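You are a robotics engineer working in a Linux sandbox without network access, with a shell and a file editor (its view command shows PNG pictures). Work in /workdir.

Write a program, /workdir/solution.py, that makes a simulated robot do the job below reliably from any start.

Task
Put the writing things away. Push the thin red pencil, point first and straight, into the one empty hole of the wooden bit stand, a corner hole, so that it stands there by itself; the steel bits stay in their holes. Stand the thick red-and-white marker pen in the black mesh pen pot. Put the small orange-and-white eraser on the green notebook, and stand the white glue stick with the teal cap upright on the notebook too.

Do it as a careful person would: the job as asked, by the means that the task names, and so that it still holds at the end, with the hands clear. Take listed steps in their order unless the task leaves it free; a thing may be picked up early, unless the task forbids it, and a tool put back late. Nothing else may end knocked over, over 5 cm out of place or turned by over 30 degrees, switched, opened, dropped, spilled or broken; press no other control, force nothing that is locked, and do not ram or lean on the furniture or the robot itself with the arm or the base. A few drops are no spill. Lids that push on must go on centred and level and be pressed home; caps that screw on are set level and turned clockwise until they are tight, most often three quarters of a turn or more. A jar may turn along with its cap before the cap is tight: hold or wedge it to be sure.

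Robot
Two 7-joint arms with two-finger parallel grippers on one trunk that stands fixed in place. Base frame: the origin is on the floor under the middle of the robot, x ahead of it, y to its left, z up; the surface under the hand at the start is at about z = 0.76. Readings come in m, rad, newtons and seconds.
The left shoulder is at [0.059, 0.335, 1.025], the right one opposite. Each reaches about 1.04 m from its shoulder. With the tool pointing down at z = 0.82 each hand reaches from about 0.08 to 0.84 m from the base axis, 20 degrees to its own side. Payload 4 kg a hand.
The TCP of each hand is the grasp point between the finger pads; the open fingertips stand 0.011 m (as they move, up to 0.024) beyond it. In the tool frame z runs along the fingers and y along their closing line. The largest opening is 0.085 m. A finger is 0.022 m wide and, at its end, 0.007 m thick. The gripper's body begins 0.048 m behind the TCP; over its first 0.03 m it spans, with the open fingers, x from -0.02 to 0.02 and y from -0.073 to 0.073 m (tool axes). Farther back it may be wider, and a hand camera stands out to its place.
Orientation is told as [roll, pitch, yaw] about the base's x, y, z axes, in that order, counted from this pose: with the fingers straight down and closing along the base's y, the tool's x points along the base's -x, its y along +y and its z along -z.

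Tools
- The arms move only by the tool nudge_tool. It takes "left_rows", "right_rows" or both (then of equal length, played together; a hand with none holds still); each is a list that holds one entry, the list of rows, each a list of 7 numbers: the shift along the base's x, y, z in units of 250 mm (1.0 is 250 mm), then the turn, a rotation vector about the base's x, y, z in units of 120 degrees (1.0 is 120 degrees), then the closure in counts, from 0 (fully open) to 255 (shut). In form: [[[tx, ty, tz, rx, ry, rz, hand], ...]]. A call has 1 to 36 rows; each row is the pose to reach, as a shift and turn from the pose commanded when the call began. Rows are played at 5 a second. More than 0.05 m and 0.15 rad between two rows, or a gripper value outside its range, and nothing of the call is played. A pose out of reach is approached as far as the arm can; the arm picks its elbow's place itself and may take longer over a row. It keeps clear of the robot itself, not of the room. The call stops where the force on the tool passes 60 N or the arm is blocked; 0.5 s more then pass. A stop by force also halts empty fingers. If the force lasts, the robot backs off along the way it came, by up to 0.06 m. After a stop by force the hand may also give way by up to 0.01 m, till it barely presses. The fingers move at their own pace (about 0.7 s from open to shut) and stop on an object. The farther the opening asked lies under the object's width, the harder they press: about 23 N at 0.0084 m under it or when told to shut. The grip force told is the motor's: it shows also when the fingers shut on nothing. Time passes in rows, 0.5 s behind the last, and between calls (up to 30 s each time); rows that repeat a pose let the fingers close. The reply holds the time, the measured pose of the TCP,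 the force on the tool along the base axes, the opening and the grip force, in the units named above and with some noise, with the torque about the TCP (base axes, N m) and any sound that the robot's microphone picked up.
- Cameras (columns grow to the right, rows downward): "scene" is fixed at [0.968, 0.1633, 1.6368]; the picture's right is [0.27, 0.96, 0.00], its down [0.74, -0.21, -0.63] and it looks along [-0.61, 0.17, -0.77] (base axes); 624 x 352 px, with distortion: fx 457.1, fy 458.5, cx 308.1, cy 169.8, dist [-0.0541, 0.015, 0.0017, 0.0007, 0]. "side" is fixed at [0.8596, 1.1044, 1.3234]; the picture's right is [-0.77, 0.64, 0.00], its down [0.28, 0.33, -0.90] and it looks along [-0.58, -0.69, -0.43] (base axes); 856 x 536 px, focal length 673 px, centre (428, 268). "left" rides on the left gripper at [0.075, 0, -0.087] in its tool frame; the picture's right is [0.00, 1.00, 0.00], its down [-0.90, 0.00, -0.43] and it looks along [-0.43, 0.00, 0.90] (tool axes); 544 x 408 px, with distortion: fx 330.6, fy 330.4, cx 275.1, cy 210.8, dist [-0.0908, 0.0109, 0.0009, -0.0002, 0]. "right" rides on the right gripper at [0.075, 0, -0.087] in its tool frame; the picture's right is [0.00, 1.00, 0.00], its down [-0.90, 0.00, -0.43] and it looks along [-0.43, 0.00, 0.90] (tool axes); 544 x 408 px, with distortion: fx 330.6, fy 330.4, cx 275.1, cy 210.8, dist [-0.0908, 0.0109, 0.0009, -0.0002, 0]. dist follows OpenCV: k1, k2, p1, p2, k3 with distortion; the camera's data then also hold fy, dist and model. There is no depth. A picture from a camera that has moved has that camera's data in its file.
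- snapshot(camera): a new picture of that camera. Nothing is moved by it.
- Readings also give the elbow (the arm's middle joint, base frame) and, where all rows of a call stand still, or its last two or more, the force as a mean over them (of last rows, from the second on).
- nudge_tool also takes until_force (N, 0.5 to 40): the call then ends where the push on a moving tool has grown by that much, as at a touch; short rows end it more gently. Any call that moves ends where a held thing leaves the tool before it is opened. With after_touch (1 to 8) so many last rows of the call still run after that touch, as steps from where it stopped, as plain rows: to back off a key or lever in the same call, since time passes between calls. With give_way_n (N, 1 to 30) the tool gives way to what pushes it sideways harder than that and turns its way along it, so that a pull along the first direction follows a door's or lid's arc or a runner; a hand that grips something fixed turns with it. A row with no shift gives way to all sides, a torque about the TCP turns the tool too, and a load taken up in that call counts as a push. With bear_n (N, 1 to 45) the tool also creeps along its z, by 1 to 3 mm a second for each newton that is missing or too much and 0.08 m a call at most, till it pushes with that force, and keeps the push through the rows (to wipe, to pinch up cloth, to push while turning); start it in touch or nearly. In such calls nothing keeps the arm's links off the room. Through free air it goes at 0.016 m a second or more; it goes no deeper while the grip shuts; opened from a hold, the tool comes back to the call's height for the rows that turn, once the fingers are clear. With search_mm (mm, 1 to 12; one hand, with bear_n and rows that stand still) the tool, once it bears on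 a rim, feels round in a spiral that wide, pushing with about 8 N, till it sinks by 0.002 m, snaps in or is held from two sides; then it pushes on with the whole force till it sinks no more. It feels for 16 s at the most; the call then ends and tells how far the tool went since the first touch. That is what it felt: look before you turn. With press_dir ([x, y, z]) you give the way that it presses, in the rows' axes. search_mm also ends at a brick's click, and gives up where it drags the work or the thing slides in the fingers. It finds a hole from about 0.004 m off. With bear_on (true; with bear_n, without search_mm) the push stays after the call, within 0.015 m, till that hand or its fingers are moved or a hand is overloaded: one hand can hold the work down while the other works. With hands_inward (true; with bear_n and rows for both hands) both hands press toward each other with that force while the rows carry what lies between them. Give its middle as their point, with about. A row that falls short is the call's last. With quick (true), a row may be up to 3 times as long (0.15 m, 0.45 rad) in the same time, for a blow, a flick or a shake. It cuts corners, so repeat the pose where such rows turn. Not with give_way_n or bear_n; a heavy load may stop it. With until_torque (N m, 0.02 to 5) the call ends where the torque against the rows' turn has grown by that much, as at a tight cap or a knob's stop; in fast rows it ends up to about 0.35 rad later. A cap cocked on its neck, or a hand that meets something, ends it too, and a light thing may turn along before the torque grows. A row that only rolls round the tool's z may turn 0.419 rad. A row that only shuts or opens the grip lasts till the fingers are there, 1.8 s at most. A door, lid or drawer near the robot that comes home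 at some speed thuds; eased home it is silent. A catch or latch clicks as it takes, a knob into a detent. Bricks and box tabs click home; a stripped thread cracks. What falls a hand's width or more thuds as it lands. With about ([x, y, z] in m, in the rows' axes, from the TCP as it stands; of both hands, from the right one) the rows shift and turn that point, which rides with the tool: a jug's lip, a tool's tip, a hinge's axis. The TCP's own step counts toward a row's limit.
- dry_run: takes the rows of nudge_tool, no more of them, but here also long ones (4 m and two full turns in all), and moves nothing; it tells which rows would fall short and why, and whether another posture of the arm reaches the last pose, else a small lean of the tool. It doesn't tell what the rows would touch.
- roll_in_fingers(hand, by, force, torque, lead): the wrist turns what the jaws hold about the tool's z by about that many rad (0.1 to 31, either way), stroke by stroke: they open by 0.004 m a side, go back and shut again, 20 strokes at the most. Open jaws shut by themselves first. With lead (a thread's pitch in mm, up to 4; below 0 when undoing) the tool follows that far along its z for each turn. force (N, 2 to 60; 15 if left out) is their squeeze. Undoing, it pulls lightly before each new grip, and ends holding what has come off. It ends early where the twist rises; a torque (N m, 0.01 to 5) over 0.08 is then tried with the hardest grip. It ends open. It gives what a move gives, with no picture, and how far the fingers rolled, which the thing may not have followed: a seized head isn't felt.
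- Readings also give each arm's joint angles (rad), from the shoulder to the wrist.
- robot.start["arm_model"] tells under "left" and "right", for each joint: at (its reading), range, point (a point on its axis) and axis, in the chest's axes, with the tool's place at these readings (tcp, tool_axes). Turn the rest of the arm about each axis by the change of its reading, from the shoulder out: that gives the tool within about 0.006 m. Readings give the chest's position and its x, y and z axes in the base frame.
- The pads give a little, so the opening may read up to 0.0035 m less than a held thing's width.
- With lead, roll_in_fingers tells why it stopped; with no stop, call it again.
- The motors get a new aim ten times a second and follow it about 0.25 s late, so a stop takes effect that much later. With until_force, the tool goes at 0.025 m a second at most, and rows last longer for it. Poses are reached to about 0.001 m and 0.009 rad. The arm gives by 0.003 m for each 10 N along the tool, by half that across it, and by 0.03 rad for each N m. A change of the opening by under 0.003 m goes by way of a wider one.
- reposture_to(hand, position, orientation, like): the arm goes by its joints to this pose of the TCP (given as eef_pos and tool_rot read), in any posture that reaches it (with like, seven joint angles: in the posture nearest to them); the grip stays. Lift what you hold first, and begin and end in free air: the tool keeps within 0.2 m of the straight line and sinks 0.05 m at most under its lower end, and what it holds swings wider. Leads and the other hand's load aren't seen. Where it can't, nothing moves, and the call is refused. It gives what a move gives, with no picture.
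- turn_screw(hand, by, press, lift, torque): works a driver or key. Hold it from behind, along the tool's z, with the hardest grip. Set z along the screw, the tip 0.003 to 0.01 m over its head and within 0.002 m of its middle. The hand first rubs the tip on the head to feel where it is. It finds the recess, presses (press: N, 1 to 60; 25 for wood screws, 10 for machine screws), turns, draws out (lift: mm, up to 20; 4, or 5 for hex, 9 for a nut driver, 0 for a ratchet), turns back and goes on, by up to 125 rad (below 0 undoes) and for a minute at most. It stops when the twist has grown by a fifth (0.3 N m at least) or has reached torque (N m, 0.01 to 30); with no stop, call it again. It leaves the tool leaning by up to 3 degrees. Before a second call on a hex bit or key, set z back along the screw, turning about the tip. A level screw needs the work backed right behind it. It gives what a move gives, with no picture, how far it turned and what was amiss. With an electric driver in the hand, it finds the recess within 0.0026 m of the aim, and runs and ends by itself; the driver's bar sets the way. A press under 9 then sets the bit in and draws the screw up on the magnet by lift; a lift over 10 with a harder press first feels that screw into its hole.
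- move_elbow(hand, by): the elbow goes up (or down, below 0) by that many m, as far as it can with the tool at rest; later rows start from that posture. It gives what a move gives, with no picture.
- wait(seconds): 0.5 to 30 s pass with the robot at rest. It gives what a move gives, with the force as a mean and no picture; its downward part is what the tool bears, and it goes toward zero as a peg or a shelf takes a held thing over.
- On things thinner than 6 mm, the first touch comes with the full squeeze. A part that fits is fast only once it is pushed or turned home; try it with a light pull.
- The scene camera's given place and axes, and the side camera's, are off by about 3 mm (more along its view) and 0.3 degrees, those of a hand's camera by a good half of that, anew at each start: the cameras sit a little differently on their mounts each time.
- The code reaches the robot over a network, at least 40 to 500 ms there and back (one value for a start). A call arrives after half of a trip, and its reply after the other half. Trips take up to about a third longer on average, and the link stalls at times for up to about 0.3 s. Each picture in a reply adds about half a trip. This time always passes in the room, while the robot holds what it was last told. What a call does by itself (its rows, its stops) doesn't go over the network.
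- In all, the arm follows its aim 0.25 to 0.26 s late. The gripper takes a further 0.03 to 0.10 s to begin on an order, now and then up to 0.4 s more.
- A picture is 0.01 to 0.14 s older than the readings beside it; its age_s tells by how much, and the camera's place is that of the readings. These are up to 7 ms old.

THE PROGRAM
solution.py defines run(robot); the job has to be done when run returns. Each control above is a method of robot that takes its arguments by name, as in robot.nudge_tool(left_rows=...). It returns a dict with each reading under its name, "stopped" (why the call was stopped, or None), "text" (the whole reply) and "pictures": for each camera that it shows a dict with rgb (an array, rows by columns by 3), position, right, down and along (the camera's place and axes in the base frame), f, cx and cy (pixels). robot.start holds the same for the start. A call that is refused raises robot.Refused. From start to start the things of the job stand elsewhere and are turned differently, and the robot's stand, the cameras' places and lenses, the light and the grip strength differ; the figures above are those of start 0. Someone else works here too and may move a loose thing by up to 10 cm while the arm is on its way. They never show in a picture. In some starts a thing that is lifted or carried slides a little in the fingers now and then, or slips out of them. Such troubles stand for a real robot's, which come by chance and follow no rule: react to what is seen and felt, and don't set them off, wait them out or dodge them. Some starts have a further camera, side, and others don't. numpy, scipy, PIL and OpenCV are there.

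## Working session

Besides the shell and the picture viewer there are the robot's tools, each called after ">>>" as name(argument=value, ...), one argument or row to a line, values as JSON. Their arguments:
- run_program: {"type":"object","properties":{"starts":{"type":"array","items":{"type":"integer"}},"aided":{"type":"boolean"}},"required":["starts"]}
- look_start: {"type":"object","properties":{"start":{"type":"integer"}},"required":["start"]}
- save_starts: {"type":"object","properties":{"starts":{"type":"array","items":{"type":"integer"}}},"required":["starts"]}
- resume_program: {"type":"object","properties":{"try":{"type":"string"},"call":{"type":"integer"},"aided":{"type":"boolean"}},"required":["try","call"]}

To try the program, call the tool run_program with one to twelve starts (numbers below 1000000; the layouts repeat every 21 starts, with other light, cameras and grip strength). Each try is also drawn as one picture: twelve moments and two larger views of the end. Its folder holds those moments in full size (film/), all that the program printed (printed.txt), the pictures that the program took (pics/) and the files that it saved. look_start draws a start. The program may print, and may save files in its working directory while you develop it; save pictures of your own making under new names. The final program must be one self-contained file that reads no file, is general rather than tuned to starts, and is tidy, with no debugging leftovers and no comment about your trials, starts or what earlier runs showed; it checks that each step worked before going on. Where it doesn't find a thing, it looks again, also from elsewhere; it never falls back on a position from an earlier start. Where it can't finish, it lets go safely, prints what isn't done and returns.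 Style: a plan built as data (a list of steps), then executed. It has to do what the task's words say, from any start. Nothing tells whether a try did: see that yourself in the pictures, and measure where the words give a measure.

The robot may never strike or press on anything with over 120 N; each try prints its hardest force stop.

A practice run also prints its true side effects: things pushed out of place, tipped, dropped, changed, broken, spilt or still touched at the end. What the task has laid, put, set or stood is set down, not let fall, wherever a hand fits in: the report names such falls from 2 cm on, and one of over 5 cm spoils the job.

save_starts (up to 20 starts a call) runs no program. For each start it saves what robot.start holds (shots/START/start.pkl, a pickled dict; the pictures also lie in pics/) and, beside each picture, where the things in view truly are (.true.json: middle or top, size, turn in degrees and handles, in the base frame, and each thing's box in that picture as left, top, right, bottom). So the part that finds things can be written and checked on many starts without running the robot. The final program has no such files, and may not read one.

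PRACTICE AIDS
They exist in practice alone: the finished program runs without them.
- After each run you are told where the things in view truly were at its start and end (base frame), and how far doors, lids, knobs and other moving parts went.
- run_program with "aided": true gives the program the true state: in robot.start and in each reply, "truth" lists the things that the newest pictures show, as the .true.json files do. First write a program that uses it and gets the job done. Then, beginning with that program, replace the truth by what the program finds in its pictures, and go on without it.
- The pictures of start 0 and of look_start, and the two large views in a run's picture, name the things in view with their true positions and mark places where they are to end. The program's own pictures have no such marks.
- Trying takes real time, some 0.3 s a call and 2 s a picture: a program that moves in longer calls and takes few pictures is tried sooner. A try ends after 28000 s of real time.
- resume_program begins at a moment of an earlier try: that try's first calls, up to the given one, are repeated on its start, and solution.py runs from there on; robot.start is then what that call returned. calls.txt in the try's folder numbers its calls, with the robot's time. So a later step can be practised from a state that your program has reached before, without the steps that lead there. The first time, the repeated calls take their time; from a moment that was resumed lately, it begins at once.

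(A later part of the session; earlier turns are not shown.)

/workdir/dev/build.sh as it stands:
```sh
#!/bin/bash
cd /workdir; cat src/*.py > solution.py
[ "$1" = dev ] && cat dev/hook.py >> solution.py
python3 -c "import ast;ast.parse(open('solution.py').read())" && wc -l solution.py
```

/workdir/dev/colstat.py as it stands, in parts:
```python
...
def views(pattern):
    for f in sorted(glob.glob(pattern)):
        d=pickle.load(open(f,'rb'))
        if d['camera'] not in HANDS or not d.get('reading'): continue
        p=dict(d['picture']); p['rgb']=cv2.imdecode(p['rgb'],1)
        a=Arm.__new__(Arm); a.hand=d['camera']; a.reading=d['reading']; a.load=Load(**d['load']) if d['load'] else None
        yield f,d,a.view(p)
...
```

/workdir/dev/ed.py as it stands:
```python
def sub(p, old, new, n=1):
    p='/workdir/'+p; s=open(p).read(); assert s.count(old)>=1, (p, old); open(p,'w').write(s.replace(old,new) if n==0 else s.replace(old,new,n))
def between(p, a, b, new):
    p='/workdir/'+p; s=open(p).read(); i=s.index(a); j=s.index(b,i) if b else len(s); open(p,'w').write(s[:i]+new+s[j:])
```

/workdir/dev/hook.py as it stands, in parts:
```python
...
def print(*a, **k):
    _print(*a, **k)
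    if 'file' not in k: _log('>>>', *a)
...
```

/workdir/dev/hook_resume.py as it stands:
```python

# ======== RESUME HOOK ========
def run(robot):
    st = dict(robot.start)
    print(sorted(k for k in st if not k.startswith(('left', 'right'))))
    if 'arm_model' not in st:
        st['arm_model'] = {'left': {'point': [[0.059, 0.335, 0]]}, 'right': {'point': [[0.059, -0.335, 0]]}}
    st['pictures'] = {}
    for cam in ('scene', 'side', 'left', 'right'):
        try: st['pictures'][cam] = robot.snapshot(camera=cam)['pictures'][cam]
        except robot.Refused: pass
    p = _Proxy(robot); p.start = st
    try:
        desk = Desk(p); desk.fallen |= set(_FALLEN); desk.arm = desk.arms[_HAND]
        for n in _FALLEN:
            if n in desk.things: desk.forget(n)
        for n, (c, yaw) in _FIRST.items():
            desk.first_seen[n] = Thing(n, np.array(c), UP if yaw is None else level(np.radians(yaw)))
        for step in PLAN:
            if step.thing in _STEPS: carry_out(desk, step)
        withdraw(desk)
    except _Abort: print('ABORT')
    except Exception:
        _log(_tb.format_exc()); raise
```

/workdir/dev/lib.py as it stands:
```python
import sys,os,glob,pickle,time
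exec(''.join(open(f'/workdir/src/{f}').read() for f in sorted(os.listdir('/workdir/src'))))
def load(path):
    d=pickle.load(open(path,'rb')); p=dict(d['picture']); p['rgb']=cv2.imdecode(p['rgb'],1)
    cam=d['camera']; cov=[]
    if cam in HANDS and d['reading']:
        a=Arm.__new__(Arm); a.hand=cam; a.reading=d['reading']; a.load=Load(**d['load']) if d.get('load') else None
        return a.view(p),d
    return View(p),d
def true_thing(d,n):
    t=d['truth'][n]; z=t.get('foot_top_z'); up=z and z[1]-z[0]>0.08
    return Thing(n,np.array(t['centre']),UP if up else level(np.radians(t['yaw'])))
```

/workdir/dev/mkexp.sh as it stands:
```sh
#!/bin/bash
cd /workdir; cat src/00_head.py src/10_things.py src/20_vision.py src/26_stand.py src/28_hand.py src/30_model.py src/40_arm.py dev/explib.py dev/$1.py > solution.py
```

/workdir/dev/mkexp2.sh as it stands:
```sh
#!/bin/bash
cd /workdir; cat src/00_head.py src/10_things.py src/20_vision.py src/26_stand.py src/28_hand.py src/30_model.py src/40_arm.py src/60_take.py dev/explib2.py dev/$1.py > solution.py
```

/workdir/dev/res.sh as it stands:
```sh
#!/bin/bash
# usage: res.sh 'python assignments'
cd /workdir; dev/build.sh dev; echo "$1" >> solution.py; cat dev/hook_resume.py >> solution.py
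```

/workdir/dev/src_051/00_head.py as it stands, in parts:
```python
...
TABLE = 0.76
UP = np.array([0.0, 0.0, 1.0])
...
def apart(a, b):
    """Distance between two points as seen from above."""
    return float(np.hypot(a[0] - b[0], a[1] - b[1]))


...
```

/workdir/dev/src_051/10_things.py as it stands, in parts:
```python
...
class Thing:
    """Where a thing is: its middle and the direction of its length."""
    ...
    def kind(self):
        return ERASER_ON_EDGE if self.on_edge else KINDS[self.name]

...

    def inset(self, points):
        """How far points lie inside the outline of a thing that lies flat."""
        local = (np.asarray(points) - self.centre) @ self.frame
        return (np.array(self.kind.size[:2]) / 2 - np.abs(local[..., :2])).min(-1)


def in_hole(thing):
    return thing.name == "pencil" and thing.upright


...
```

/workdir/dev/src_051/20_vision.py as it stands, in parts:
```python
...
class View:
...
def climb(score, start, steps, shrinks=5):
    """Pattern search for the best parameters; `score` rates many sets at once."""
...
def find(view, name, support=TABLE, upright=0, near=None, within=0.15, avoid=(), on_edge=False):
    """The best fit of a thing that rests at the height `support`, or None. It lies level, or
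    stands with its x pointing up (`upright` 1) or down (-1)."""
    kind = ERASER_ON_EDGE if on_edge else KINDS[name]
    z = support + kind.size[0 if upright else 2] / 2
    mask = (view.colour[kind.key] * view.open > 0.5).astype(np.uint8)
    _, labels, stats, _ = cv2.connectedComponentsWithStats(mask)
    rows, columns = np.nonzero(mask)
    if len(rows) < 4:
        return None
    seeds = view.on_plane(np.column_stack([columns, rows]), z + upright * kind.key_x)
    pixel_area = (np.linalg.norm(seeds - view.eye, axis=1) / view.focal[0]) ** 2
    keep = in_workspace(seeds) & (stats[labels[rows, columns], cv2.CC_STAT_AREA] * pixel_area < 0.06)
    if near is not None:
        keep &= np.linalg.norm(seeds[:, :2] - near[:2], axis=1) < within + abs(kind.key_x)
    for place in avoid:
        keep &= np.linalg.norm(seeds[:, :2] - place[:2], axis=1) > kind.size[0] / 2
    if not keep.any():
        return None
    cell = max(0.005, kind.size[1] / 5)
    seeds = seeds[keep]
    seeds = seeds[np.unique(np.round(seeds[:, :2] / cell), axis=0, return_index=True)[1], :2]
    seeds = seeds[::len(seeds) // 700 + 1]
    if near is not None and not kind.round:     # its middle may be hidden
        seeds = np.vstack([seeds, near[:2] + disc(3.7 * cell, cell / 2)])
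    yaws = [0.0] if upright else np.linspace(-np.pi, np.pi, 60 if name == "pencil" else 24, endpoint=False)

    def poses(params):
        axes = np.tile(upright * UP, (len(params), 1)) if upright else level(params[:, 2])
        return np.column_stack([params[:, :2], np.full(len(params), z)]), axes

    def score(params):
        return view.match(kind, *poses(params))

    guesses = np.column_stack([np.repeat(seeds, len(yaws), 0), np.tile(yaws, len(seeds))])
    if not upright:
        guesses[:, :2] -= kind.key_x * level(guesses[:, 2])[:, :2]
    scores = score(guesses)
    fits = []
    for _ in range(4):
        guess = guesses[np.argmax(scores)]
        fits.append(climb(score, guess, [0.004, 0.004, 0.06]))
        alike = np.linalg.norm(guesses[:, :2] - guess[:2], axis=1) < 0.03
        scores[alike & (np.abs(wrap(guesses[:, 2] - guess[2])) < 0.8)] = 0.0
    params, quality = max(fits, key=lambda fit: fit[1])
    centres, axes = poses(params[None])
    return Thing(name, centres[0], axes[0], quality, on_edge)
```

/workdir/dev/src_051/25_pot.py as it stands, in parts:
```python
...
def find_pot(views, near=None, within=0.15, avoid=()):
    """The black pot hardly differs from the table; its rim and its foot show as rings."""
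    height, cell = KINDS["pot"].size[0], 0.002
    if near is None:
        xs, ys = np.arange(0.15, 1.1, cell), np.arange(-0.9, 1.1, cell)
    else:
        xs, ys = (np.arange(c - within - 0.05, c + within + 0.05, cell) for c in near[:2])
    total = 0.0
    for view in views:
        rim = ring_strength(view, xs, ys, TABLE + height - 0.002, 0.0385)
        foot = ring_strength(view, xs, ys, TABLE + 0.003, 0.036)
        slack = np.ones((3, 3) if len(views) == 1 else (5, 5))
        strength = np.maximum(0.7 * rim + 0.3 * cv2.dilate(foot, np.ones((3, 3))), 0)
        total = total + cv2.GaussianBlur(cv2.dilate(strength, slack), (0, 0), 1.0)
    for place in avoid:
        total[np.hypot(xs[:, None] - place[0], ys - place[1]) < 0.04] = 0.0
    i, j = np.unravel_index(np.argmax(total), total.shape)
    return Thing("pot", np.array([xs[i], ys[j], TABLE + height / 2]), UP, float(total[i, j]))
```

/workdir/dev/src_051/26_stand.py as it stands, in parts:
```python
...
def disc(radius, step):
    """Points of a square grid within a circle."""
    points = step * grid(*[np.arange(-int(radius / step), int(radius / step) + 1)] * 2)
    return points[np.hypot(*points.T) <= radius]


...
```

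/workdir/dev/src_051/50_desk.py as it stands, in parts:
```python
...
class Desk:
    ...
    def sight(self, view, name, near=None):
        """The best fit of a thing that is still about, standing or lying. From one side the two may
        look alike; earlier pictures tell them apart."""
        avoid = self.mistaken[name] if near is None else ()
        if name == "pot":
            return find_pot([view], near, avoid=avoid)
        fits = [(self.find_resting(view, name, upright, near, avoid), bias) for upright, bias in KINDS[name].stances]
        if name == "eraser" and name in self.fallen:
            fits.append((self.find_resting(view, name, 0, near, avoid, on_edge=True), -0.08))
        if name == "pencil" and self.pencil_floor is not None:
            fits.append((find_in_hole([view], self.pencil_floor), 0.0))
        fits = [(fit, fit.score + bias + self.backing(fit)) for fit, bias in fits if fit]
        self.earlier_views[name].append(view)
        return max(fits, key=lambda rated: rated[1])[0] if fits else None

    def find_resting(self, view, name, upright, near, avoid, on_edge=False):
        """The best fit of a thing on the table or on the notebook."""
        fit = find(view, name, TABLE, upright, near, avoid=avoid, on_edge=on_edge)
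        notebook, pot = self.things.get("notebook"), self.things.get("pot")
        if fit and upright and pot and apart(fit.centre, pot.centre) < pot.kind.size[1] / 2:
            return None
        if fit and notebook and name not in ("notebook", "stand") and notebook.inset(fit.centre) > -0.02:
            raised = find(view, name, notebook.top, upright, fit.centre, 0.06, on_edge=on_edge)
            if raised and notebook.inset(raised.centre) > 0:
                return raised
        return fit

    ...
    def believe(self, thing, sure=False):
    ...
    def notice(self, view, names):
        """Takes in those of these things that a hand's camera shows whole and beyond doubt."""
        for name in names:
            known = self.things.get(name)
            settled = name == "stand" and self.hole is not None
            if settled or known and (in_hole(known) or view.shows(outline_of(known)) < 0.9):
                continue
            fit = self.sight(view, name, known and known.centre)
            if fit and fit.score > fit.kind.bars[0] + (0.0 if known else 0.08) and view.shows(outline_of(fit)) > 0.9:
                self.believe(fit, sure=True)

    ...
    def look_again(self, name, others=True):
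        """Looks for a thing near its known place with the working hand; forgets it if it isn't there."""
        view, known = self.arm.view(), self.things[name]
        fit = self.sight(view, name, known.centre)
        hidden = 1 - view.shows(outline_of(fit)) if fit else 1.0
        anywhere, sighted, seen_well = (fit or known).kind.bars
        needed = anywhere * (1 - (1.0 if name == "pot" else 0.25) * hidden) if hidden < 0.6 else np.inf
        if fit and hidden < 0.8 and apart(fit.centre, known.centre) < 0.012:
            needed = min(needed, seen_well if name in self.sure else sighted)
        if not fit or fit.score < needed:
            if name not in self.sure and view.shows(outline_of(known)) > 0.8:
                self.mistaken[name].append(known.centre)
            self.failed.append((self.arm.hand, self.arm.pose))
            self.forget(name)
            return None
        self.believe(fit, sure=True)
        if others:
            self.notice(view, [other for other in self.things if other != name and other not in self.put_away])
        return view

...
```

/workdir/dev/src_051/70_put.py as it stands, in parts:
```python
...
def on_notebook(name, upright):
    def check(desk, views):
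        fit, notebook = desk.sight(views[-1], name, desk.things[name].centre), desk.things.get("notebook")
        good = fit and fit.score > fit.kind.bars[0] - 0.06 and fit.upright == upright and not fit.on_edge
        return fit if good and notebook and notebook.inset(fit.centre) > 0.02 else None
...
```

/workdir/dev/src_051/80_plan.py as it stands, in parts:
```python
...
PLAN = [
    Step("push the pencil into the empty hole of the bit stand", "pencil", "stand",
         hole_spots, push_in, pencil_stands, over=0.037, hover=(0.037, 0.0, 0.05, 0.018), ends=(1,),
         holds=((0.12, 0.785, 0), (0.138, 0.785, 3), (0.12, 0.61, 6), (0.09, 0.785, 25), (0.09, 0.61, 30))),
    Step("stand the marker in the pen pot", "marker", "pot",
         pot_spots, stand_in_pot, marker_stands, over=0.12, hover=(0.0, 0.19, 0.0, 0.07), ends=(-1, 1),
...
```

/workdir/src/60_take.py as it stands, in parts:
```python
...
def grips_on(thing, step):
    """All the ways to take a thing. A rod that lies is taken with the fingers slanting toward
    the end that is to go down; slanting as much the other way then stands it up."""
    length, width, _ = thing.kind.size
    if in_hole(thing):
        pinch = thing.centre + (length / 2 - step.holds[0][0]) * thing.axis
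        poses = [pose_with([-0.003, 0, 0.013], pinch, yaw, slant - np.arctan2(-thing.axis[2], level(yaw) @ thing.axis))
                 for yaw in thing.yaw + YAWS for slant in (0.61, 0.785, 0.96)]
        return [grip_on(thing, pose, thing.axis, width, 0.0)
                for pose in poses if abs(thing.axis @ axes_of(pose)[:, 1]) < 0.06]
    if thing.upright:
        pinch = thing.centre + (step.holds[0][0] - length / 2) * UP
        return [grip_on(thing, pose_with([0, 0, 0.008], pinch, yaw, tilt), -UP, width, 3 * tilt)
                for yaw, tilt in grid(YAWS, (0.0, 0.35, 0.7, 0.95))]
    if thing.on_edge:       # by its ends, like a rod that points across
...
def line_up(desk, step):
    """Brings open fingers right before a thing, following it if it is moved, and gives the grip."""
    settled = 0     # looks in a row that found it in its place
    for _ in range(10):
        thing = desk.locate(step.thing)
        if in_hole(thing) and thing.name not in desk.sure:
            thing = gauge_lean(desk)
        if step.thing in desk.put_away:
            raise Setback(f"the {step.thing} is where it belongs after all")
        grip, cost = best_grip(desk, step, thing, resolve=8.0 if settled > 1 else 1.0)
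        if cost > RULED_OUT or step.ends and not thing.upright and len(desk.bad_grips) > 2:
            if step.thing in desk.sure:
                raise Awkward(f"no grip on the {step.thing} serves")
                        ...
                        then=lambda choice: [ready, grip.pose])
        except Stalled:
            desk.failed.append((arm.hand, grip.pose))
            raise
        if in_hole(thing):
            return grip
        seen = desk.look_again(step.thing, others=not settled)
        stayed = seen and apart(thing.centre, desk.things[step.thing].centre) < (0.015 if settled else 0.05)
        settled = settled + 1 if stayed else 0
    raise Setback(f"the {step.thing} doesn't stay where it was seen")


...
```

```bash
cd /workdir && python - <<'E'
import sys; sys.path.insert(0,'dev')
from ed import sub
p='src/20_vision.py'
sub(p,'''    """The best fit of a thing that rests at the height `support`, or None. It lies level, or
    stands with its x pointing up (`upright` 1) or down (-1)."""''','''    """The best fit of a thing that rests at the height `support`, or None. It lies level, or
    stands with its x pointing up (`upright` 1) or down (-1). `near` is an earlier fit; a rod is
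    taken to have stayed there unless another place is clearly better."""''')
sub(p,'''    if near is not None:
        keep &= np.linalg.norm(seeds[:, :2] - near[:2], axis=1) < within + abs(kind.key_x)''','''    if near:
        keep &= np.linalg.norm(seeds[:, :2] - near.centre[:2], axis=1) < within + abs(kind.key_x)''')
sub(p,'''    if near is not None and not kind.round:     # its middle may be hidden
        seeds = np.vstack([seeds, near[:2] + disc(3.7 * cell, cell / 2)])''','''    if near and not kind.round:     # its middle may be hidden
        seeds = np.vstack([seeds, near.centre[:2] + disc(3.7 * cell, cell / 2)])''')
sub(p,'''    guesses = np.column_stack([np.repeat(seeds''','''    def fit_from(guess):
        params, quality = climb(score, guess, [0.004, 0.004, 0.06])
        return Thing(name, *(value[0] for value in poses(params[None])), quality, on_edge)

    guesses = np.column_stack([np.repeat(seeds''')
sub(p,'fits.append(climb(score, guess, [0.004, 0.004, 0.06]))','fits.append(fit_from(guess))')
sub(p,'''    params, quality = max(fits, key=lambda fit: fit[1])
    centres, axes = poses(params[None])
    return Thing(name, centres[0], axes[0], quality, on_edge)''','''    if not near or not kind.round:
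        return max(fits, key=lambda fit: fit.score)
    fits.append(fit_from([*near.centre[:2], near.yaw]))
    return max(fits, key=lambda fit: fit.score + 0.06 * fit.agrees(near))''')
sub('src/10_things.py','''    def inset(self, points):''','''    def agrees(self, other):
        return apart(self.centre, other.centre) < 0.012 and self.axis @ other.axis > 0.95

    def inset(self, points):''')
sub('src/25_pot.py','''    if near is None:
        xs, ys = np.arange(0.15, 1.1, cell), np.arange(-0.9, 1.1, cell)
    else:
        xs, ys = (np.arange(c - within - 0.05, c + within + 0.05, cell) for c in near[:2])''','''    if near:
        xs, ys = (np.arange(c - within - 0.05, c + within + 0.05, cell) for c in near.centre[:2])
    else:
        xs, ys = np.arange(0.15, 1.1, cell), np.arange(-0.9, 1.1, cell)''')
p='src/50_desk.py'
sub(p,'avoid = self.mistaken[name] if near is None else ()','avoid = () if near else self.mistaken[name]')
sub(p,'upright, fit.centre, 0.06, on_edge','upright, fit, 0.06, on_edge')
sub(p,'self.sight(view, name, known and known.centre)','self.sight(view, name, known)')
sub(p,'self.sight(view, name, known.centre)','self.sight(view, name, known)')
sub('src/70_put.py','desk.sight(views[-1], name, desk.things[name].centre)','desk.sight(views[-1], name, desk.things[name])')
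p='src/60_take.py'
sub(p,'''    """Brings open fingers right before a thing, following it if it is moved, and gives the grip."""
    settled = 0     # looks in a row that found it in its place
''','''    """Brings open fingers right before a thing, following it if it is moved, and gives the grip.
    If the last look loses a thing that then turns out not to have moved, that look is left out."""
    settled, lost_at = 0, []    # how many looks in a row found it in its place
''')
sub(p,'''        if in_hole(thing):
            return grip
        seen =''','''        if in_hole(thing) or settled and any(thing.agrees(place) for place in lost_at):
            return grip
        seen =''')
sub(p,'''        settled = settled + 1 if stayed else 0
''','''        if settled and not stayed:
            lost_at.append(thing)
        settled = settled + 1 if stayed else 0
''')
E
sed -n '/^def line_up/,/^class PencilWatch/p' src/60_take.py; grep -n "def apart" -A3 src/00_head.py
python - <<'E'
import sys; sys.path.insert(0,'dev')
from lib import *
for run,n,ks in (('053_start215','pencil',(76,79,82,86,90,93)),('053_start216','marker',(137,141,144,152,156,168))):
    for k in ks:
        v,d=load(f'runs/{run}/v{k:03d}.pkl'); t=true_thing(d,n); t.centre[2]=TABLE+t.height/2
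        g=find(v,n,TABLE,0,replace(t,centre=t.centre+[0.002,-0.002,0]))
        print(run,k,f'{g.score:.2f}',((g.centre-t.centre)*1e3).round())
E
```

```text
def line_up(desk, step):
    """Brings open fingers right before a thing, following it if it is moved, and gives the grip.
    If the last look loses a thing that then turns out not to have moved, that look is left out."""
    settled, lost_at = 0, []    # how many looks in a row found it in its place
    for _ in range(10):
        thing = desk.locate(step.thing)
        if in_hole(thing) and thing.name not in desk.sure:
            thing = gauge_lean(desk)
        if step.thing in desk.put_away:
            raise Setback(f"the {step.thing} is where it belongs after all")
        grip, cost = best_grip(desk, step, thing, resolve=8.0 if settled > 1 else 1.0)
        if cost > RULED_OUT or step.ends and not thing.upright and len(desk.bad_grips) > 2:
            if step.thing in desk.sure:
                raise Awkward(f"no grip on the {step.thing} serves")
            desk.locate(step.thing, sure=True)
            continue
        arm = desk.use(grip.hand)
        arm.opening = grip.opening
        ready = moved(grip.pose, back=0.07) if in_hole(thing) else moved(grip.pose, up=thing.top + 0.037 - grip.pose[2])
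        if settled and arm.is_at(ready, 0.008, 0.1):
            return grip
        try:
            if settled or in_hole(thing):
                desk.go(arm, ready, then=lambda choice: [grip.pose])
            else:
                views = looking_at(thing.centre, grip.pose[3], LOOKING_TILTS, 0.25 + thing.height / 2)
                desk.go(arm, views, desk.pose_costs(arm, views) + 2 * np.abs(LOOKING_TILTS - grip.pose[4]),
                        then=lambda choice: [ready, grip.pose])
        except Stalled:
            desk.failed.append((arm.hand, grip.pose))
            raise
        if in_hole(thing) or settled and any(thing.agrees(place) for place in lost_at):
            return grip
        seen = desk.look_again(step.thing, others=not settled)
        stayed = seen and apart(thing.centre, desk.things[step.thing].centre) < (0.015 if settled else 0.05)
        if settled and not stayed:
            lost_at.append(thing)
        settled = settled + 1 if stayed else 0
    raise Setback(f"the {step.thing} doesn't stay where it was seen")


class PencilWatch:
62:def apart(a, b):
63-    """Distance between two points as seen from above."""
64-    return float(np.hypot(a[0] - b[0], a[1] - b[1]))
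65-
053_start215 76 0.83 [-1. -0.  0.]
053_start215 79 0.79 [-2. -0.  0.]
053_start215 82 0.79 [-2. -2.  0.]
053_start215 86 0.99 [-0. -1.  0.]
053_start215 90 0.78 [-2. -0.  0.]
053_start215 93 0.80 [-2. -1.  0.]
053_start216 137 0.97 [-2.  1.  0.]
053_start216 141 0.99 [0. 3. 0.]
053_start216 144 0.75 [-0.  4.  0.]
053_start216 152 0.99 [-2.  2.  0.]
053_start216 156 0.77 [-1.  4.  0.]
053_start216 168 0.76 [-0.  4.  0.]
```

```bash
cd /workdir && python - <<'E'
import sys; sys.path.insert(0,'dev')
from ed import sub
sub('dev/hook_resume.py','''        for step in PLAN:''','''        if '_PENCIL' in globals():
            desk.pencil_floor = np.array([*_PENCIL, 0.77]); desk.believe(Thing('pencil', desk.pencil_floor + 0.086 * UP, -UP)); desk.put_away.add('pencil')
        for step in PLAN:''')
E
sed -n 131,135p runs/053_start216/calls.txt; dev/res.sh '_FALLEN=["marker"]; _HAND="left"; _STEPS=["marker"]; _PENCIL=(0.451,0.482); _FIRST={"marker":([0.37,0.6,0.769],-90)}'
```

```text
131 188.7 s dry_run
132 192.9 s nudge_tool
133 194.4 s nudge_tool
134 194.6 s snapshot
135 195.4 s dry_run
2030 solution.py
```

>>> resume_program(
  try="053_start216",
  call=133,
  aided=true,
)

```text
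start 216: the program ran to its end; ended at 280 s after 50 calls; force stops 0; side effects: none; picture: runs/054_start216/film.png
truly, at the start (base frame, m): pencil middle [0.37, 0.4, 0.764], turned -90.0 degrees; stand hole for the size eight star bit top [0.457, 0.478, 0.77], turned -90.0 degrees; marker pen middle [0.37, 0.6, 0.769], turned -90.0 degrees; pen pot middle [0.483, 0.148, 0.809], turned 71.0 degrees; eraser middle [0.519, 0.877, 0.766], turned 43.0 degrees; notebook middle [0.654, 0.596, 0.766], turned -86.0 degrees; glue stick middle [0.438, 0.255, 0.808], turned 176.0 degrees; two millimetre hex bit middle [0.483, 0.478, 0.783], turned 0.0 degrees; size ten star bit middle [0.457, 0.454, 0.783], turned 0.0 degrees; two and a half millimetre hex bit middle [0.483, 0.454, 0.783], turned 0.0 degrees; size fifteen star bit middle [0.457, 0.43, 0.783], turned 0.0 degrees; three millimetre hex bit middle [0.483, 0.43, 0.783], turned 0.0 degrees; size twenty star bit middle [0.457, 0.406, 0.783], turned 0.0 degrees; bit stand middle [0.47, 0.43, 0.769], turned -90.0 degrees; four millimetre hex bit middle [0.483, 0.406, 0.783], turned 0.0 degrees; small cross bit middle [0.457, 0.382, 0.783], turned 0.0 degrees
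truly, at the end (base frame, m): pencil middle [0.449, 0.483, 0.856], turned -22.0 degrees; stand hole for the size eight star bit top [0.452, 0.481, 0.77], turned -88.0 degrees; marker pen middle [0.486, 0.138, 0.831], turned -116.0 degrees; pen pot middle [0.483, 0.148, 0.809], turned 71.0 degrees; eraser middle [0.519, 0.877, 0.766], turned 43.0 degrees; notebook middle [0.654, 0.596, 0.766], turned -86.0 degrees; glue stick middle [0.438, 0.255, 0.808], turned 176.0 degrees
['arm_model', 'chest axes', 'chest position', 'pictures', 'stopped', 'text', 'time_s', 'truth']
```

```bash
cd /workdir && grep -v "best_route\|snap" runs/054_start216/log.txt | cut -c1-140 | head -70; dev/res.sh '_FALLEN=["pencil"]; _HAND="left"; _STEPS=["pencil"]; _FIRST={"pencil":([0.37,0.4,0.764],-90)}'
```

```text
>>> ['arm_model', 'chest axes', 'chest position', 'pictures', 'stopped', 'text', 'time_s', 'truth']
    see marker 0.97 [0.522 0.537] err [-3 1 -8] -0.7
    see pencil 0.79 [0.405 0.397] err [-44 -86 -92] 82.6
    see glue 0.91 [0.448 0.272] up err [10 17 0]
    see eraser 1.00 [0.524 0.881] err [5 4 0] 2.0
    see notebook 0.97 [0.646 0.595] err [-8 -1 0] -0.6
    see stand 0.97 [0.460 0.431] err [-7 -2 0] -0.2
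    see pot 1.40 [0.484 0.152] up err [1 4 0]
    see pencil 1.00 [0.451 0.482] up err [2 -1 0]
#2 t201.9 nudge l n12 p[0.4357 0.1799 1.0108] y-30 t11 w0.0848 f[0.2 -0.9 0.5] q[0.2 1.9 -0.1 1.0 0.2]
    see pot 0.70 [0.482 0.148] up err [-1 0 0]
    see glue 0.87 [0.437 0.254] up err [-1 -1 0]
    see marker 0.82 [0.509 0.544] err [-16 8 -8] 5.5
    best_grip left [0.55 0.57 0.79 -2.54 0.45] w0.018 cost 135.4 cpu 0.0
#8 t207.3 nudge l n11 p[0.4965 0.5384 0.9742] y30 t0 w0.0848 f[-0.3 -0.8 0.1] q[0.6 1.5 -0.3 1.2 0.2]
    see marker 0.99 [0.523 0.538] err [-2 2 -8] -1.1
    see stand 0.95 [0.467 0.435] err [0 2 0] -0.3
    best_grip left [0.57 0.56 0.79 -2.66 0.45] w0.018 cost 135.9 cpu 0.0
    best_grip left [0.51 0.53 0.79 3.63 0.60] w0.018 cost 9.5 cpu 0.1
#11 t212.1 nudge l n14 p[0.5394 0.5517 0.9481] y128 t7 w0.0434 f[0.4 -0.4 0.4] q[1.0 1.3 -0.5 1.3 -1.4]
#12 t215.4 nudge l n13 p[0.5715 0.5637 0.9297] y-152 t11 w0.0434 f[-0.6 -0.7 -0.2] q[1.2 1.0 -0.8 1.8 -2.7]
    see marker 0.99 [0.526 0.539] err [1 3 -8] -0.9
    best_grip left [0.51 0.53 0.79 3.63 0.60] w0.018 cost 9.2 cpu 0.2
#15 t218.6 nudge l n6 p[0.5143 0.5309 0.8138] y-152 t34 w0.0434 f[0.5 -0.7 0.4] q[1.1 0.9 -0.8 2.0 -2.8]
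    see marker 0.78 [0.525 0.540] err [-0 4 -8] -0.1
    best_grip left [0.51 0.53 0.79 3.65 0.60] w0.018 cost 9.1 cpu 0.2
#17 t221.5 nudge l n7 uf p[0.5111 0.5343 0.7881] y-151 t34 w0.0434 f[-0.6 0.2 0.4] q[1.1 0.9 -0.8 1.9 -2.8]
#18 t222.8 nudge l n1 p[0.5110 0.5345 0.7881] y-151 t34 w0.0168 f[0.2 0.6 0.3] q[1.1 0.9 -0.8 1.9 -2.8]
#19 t224.3 nudge l n4 p[0.5108 0.5344 0.8288] y-151 t34 w0.0168 f[-0.1 0.1 -0.5] q[1.1 0.9 -0.8 2.0 -2.8]
    best_grip left [0.37 0.66 0.79 -1.57 0.79] w0.018 cost 4.8 cpu 0.1
    best_grip left [0.34 0.65 0.79 -1.05 0.79] w0.018 cost 4.8 cpu 0.0
    best_grip left [0.32 0.63 0.79 -0.52 0.79] w0.018 cost 4.5 cpu 0.0
    best_grip left [0.43 0.60 0.79 -3.14 0.79] w0.018 cost 4.5 cpu 0.0
    best_grip left [0.42 0.63 0.79 -2.62 0.61] w0.018 cost 9.3 cpu 0.0
    best_grip left [0.40 0.65 0.79 -2.09 0.61] w0.018 cost 9.6 cpu 0.0
    best_grip left [0.37 0.66 0.79 -1.57 0.79] w0.018 cost 4.8 cpu 0.0
    best_grip left [0.32 0.63 0.79 -0.52 0.79] w0.018 cost 4.5 cpu 0.0
    best_grip left [0.43 0.60 0.79 3.14 0.79] w0.018 cost 4.5 cpu 0.0
    best_grip left [0.42 0.63 0.79 -2.62 0.61] w0.018 cost 9.3 cpu 0.0
    best_grip left [0.40 0.65 0.79 -2.09 0.61] w0.018 cost 9.6 cpu 0.0
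    best_grip left [0.52 0.60 0.79 -1.59 0.79] w0.018 cost 22.0 cpu 0.0
#21 t230.0 nudge l n19 p[0.3714 0.6153 0.8283] y90 t34 w0.0168 f[-0.3 -0.4 -0.4] q[0.9 2.3 -0.3 0.1 -0.9]
#22 t234.3 nudge l n20 uf p[0.3698 0.6150 0.7862] y90 t34 w0.0168 f[-0.4 0.1 0.4] q[0.8 2.3 -0.3 -0.0 -0.9] STOP stopped in row 18 (left han
    see marker 1.00 [0.370 0.601] err [-155 65 -10] -119.0
#23 t235.4 nudge l n1 p[0.3699 0.6151 0.7862] y90 t34 w0.0363 f[-0.8 0.1 0.1] q[0.8 2.3 -0.3 -0.0 -0.9]
#24 t236.9 nudge l n4 p[0.3711 0.6147 0.8151] y90 t34 w0.0363 f[0.6 -0.4 -1.3] q[0.9 2.3 -0.3 0.1 -0.9]
    lay_anew LAID ANEW cpu 1.0
    best_grip left [0.37 0.66 0.78 -1.57 0.79] w0.018 cost 4.8 cpu 0.0
#26 t241.5 nudge l n14 p[0.3705 0.6498 0.9743] y-9 t27 w0.0445 f[-0.5 -1.0 -0.3] q[0.2 1.9 -0.7 0.9 1.7]
#27 t244.8 nudge l n13 p[0.3711 0.6941 0.9058] y-90 t26 w0.0445 f[0.0 0.5 0.4] q[-0.0 1.2 -0.2 1.5 2.6]
      TRUTH marker [0.525 0.536 0.777] -> [0.369 0.602 0.768] yaw 29.0->-90.0 tilt 36 z [0.755, 0.782]
    see marker 1.00 [0.369 0.604] err [0 2 1] 0.4
    best_grip left [0.37 0.66 0.79 -1.56 0.79] w0.018 cost 4.8 cpu 0.0
#30 t247.8 nudge l n6 p[0.3667 0.6627 0.8162] y-90 t45 w0.0445 f[0.1 -0.2 -0.8] q[-0.1 1.1 -0.3 1.6 2.7]
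    see marker 1.00 [0.369 0.602] err [0 0 1] 1.3
    best_grip left [0.37 0.66 0.79 -1.55 0.79] w0.018 cost 4.8 cpu 0.0
#32 t250.4 nudge l n7 uf p[0.3685 0.6620 0.7870] y-89 t45 w0.0445 f[0.2 0.0 -0.6] q[-0.1 1.1 -0.3 1.6 2.7]
#33 t251.7 nudge l n1 p[0.3685 0.6620 0.7872] y-89 t45 w0.0168 f[-0.7 -0.7 0.7] q[-0.1 1.1 -0.3 1.6 2.7]
#34 t253.2 nudge l n4 p[0.3697 0.6606 0.8275] y-89 t45 w0.0168 f[1.4 0.1 -0.8] q[-0.1 1.1 -0.3 1.7 2.7]
#36 t257.8 nudge l n16 p[0.5129 0.5651 1.0297] y19 t10 w0.0168 f[-0.2 0.0 0.8] q[0.7 1.5 -0.3 1.2 0.4]
#37 t261.7 nudge l n16 p[0.5125 0.3138 1.0261] y105 t-45 w0.0168 f[0.2 0.6 0.5] q[0.8 1.7 -1.0 1.6 -0.8]
      TRUTH marker [0.369 0.602 0.768] -> [0.520 0.292 0.966] yaw -90.0->-78.0 tilt 94 z [0.898, 1.035]
    see pot 0.71 [0.484 0.146] up err [1 -2 0]
#40 t264.7 nudge l n7 p[0.4805 0.1635 1.0110] y105 t-45 w0.0168 f[0.5 0.0 -0.3] q[0.7 2.0 -1.1 1.2 -1.0]
#41 t271.9 nudge l n36 uf p[0.4785 0.1642 0.8918] y105 t-45 w0.0168 f[0.0 0.5 0.7] q[0.6 2.1 -1.4 1.2 -0.6] STOP stopped in row 32 (left han
    see marker 1.00 [0.483 0.146] up err [-37 -146 -134]
#42 t273.0 nudge l n1 p[0.4785 0.1643 0.8917] y105 t-45 w0.0366 f[-0.1 0.4 0.1] q[0.6 2.1 -1.4 1.2 -0.6]
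#43 t274.8 nudge l n5 p[0.4642 0.2185 0.9784] y105 t-45 w0.0366 f[-0.5 0.0 0.2] q[0.7 2.0 -1.1 1.3 -0.8]
      TRUTH marker [0.520 0.292 0.966] -> [0.486 0.138 0.832] yaw -78.0->-89.0 tilt 91 z [0.764, 0.899]
    find_in_pot 0.95 [-0.00 0.03 -1.00] err [-1 -2 0] cpu 0.0
2030 solution.py
```

>>> resume_program(
  try="053_start215",
  call=75,
  aided=true,
)

```text
start 215: the program ran to its end; ended at 223 s after 61 calls; force stops 0; side effects: none; picture: runs/055_start215/film.png
truly, at the start (base frame, m): pencil middle [0.37, 0.4, 0.764], turned -90.0 degrees; stand hole for the size eight star bit top [0.457, 0.478, 0.77], turned -90.0 degrees; marker pen middle [0.37, 0.6, 0.769], turned -90.0 degrees; pen pot middle [0.458, 0.158, 0.809], turned 9.0 degrees; eraser middle [0.438, 0.936, 0.766], turned -68.0 degrees; notebook middle [0.543, 0.717, 0.766], turned -9.0 degrees; glue stick middle [0.3, 0.142, 0.808], turned 18.0 degrees; two millimetre hex bit middle [0.483, 0.478, 0.783], turned 0.0 degrees; size ten star bit middle [0.457, 0.454, 0.783], turned 0.0 degrees; two and a half millimetre hex bit middle [0.483, 0.454, 0.783], turned 0.0 degrees; size fifteen star bit middle [0.457, 0.43, 0.783], turned 0.0 degrees; three millimetre hex bit middle [0.483, 0.43, 0.783], turned 0.0 degrees; bit stand middle [0.47, 0.43, 0.769], turned -90.0 degrees; size twenty star bit middle [0.457, 0.406, 0.783], turned 0.0 degrees; four millimetre hex bit middle [0.483, 0.406, 0.783], turned 0.0 degrees; small cross bit middle [0.457, 0.382, 0.783], turned 0.0 degrees
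truly, at the end (base frame, m): pencil middle [0.462, 0.482, 0.856], turned -140.0 degrees; stand hole for the size eight star bit top [0.458, 0.479, 0.77], turned -91.0 degrees; marker pen middle [0.37, 0.6, 0.769], turned -90.0 degrees; pen pot middle [0.458, 0.158, 0.809], turned 10.0 degrees; eraser middle [0.438, 0.936, 0.766], turned -68.0 degrees; notebook middle [0.543, 0.717, 0.766], turned -9.0 degrees; glue stick middle [0.3, 0.142, 0.808], turned 18.0 degrees
['arm_model', 'chest axes', 'chest position', 'pictures', 'stopped', 'text', 'time_s', 'truth']
  the pencil slipped out of the fingers
```

```bash
cd /workdir && dev/build.sh dev; awk 'length>120{print FILENAME": "FNR}' src/*.py
```

```text
2030 solution.py
```

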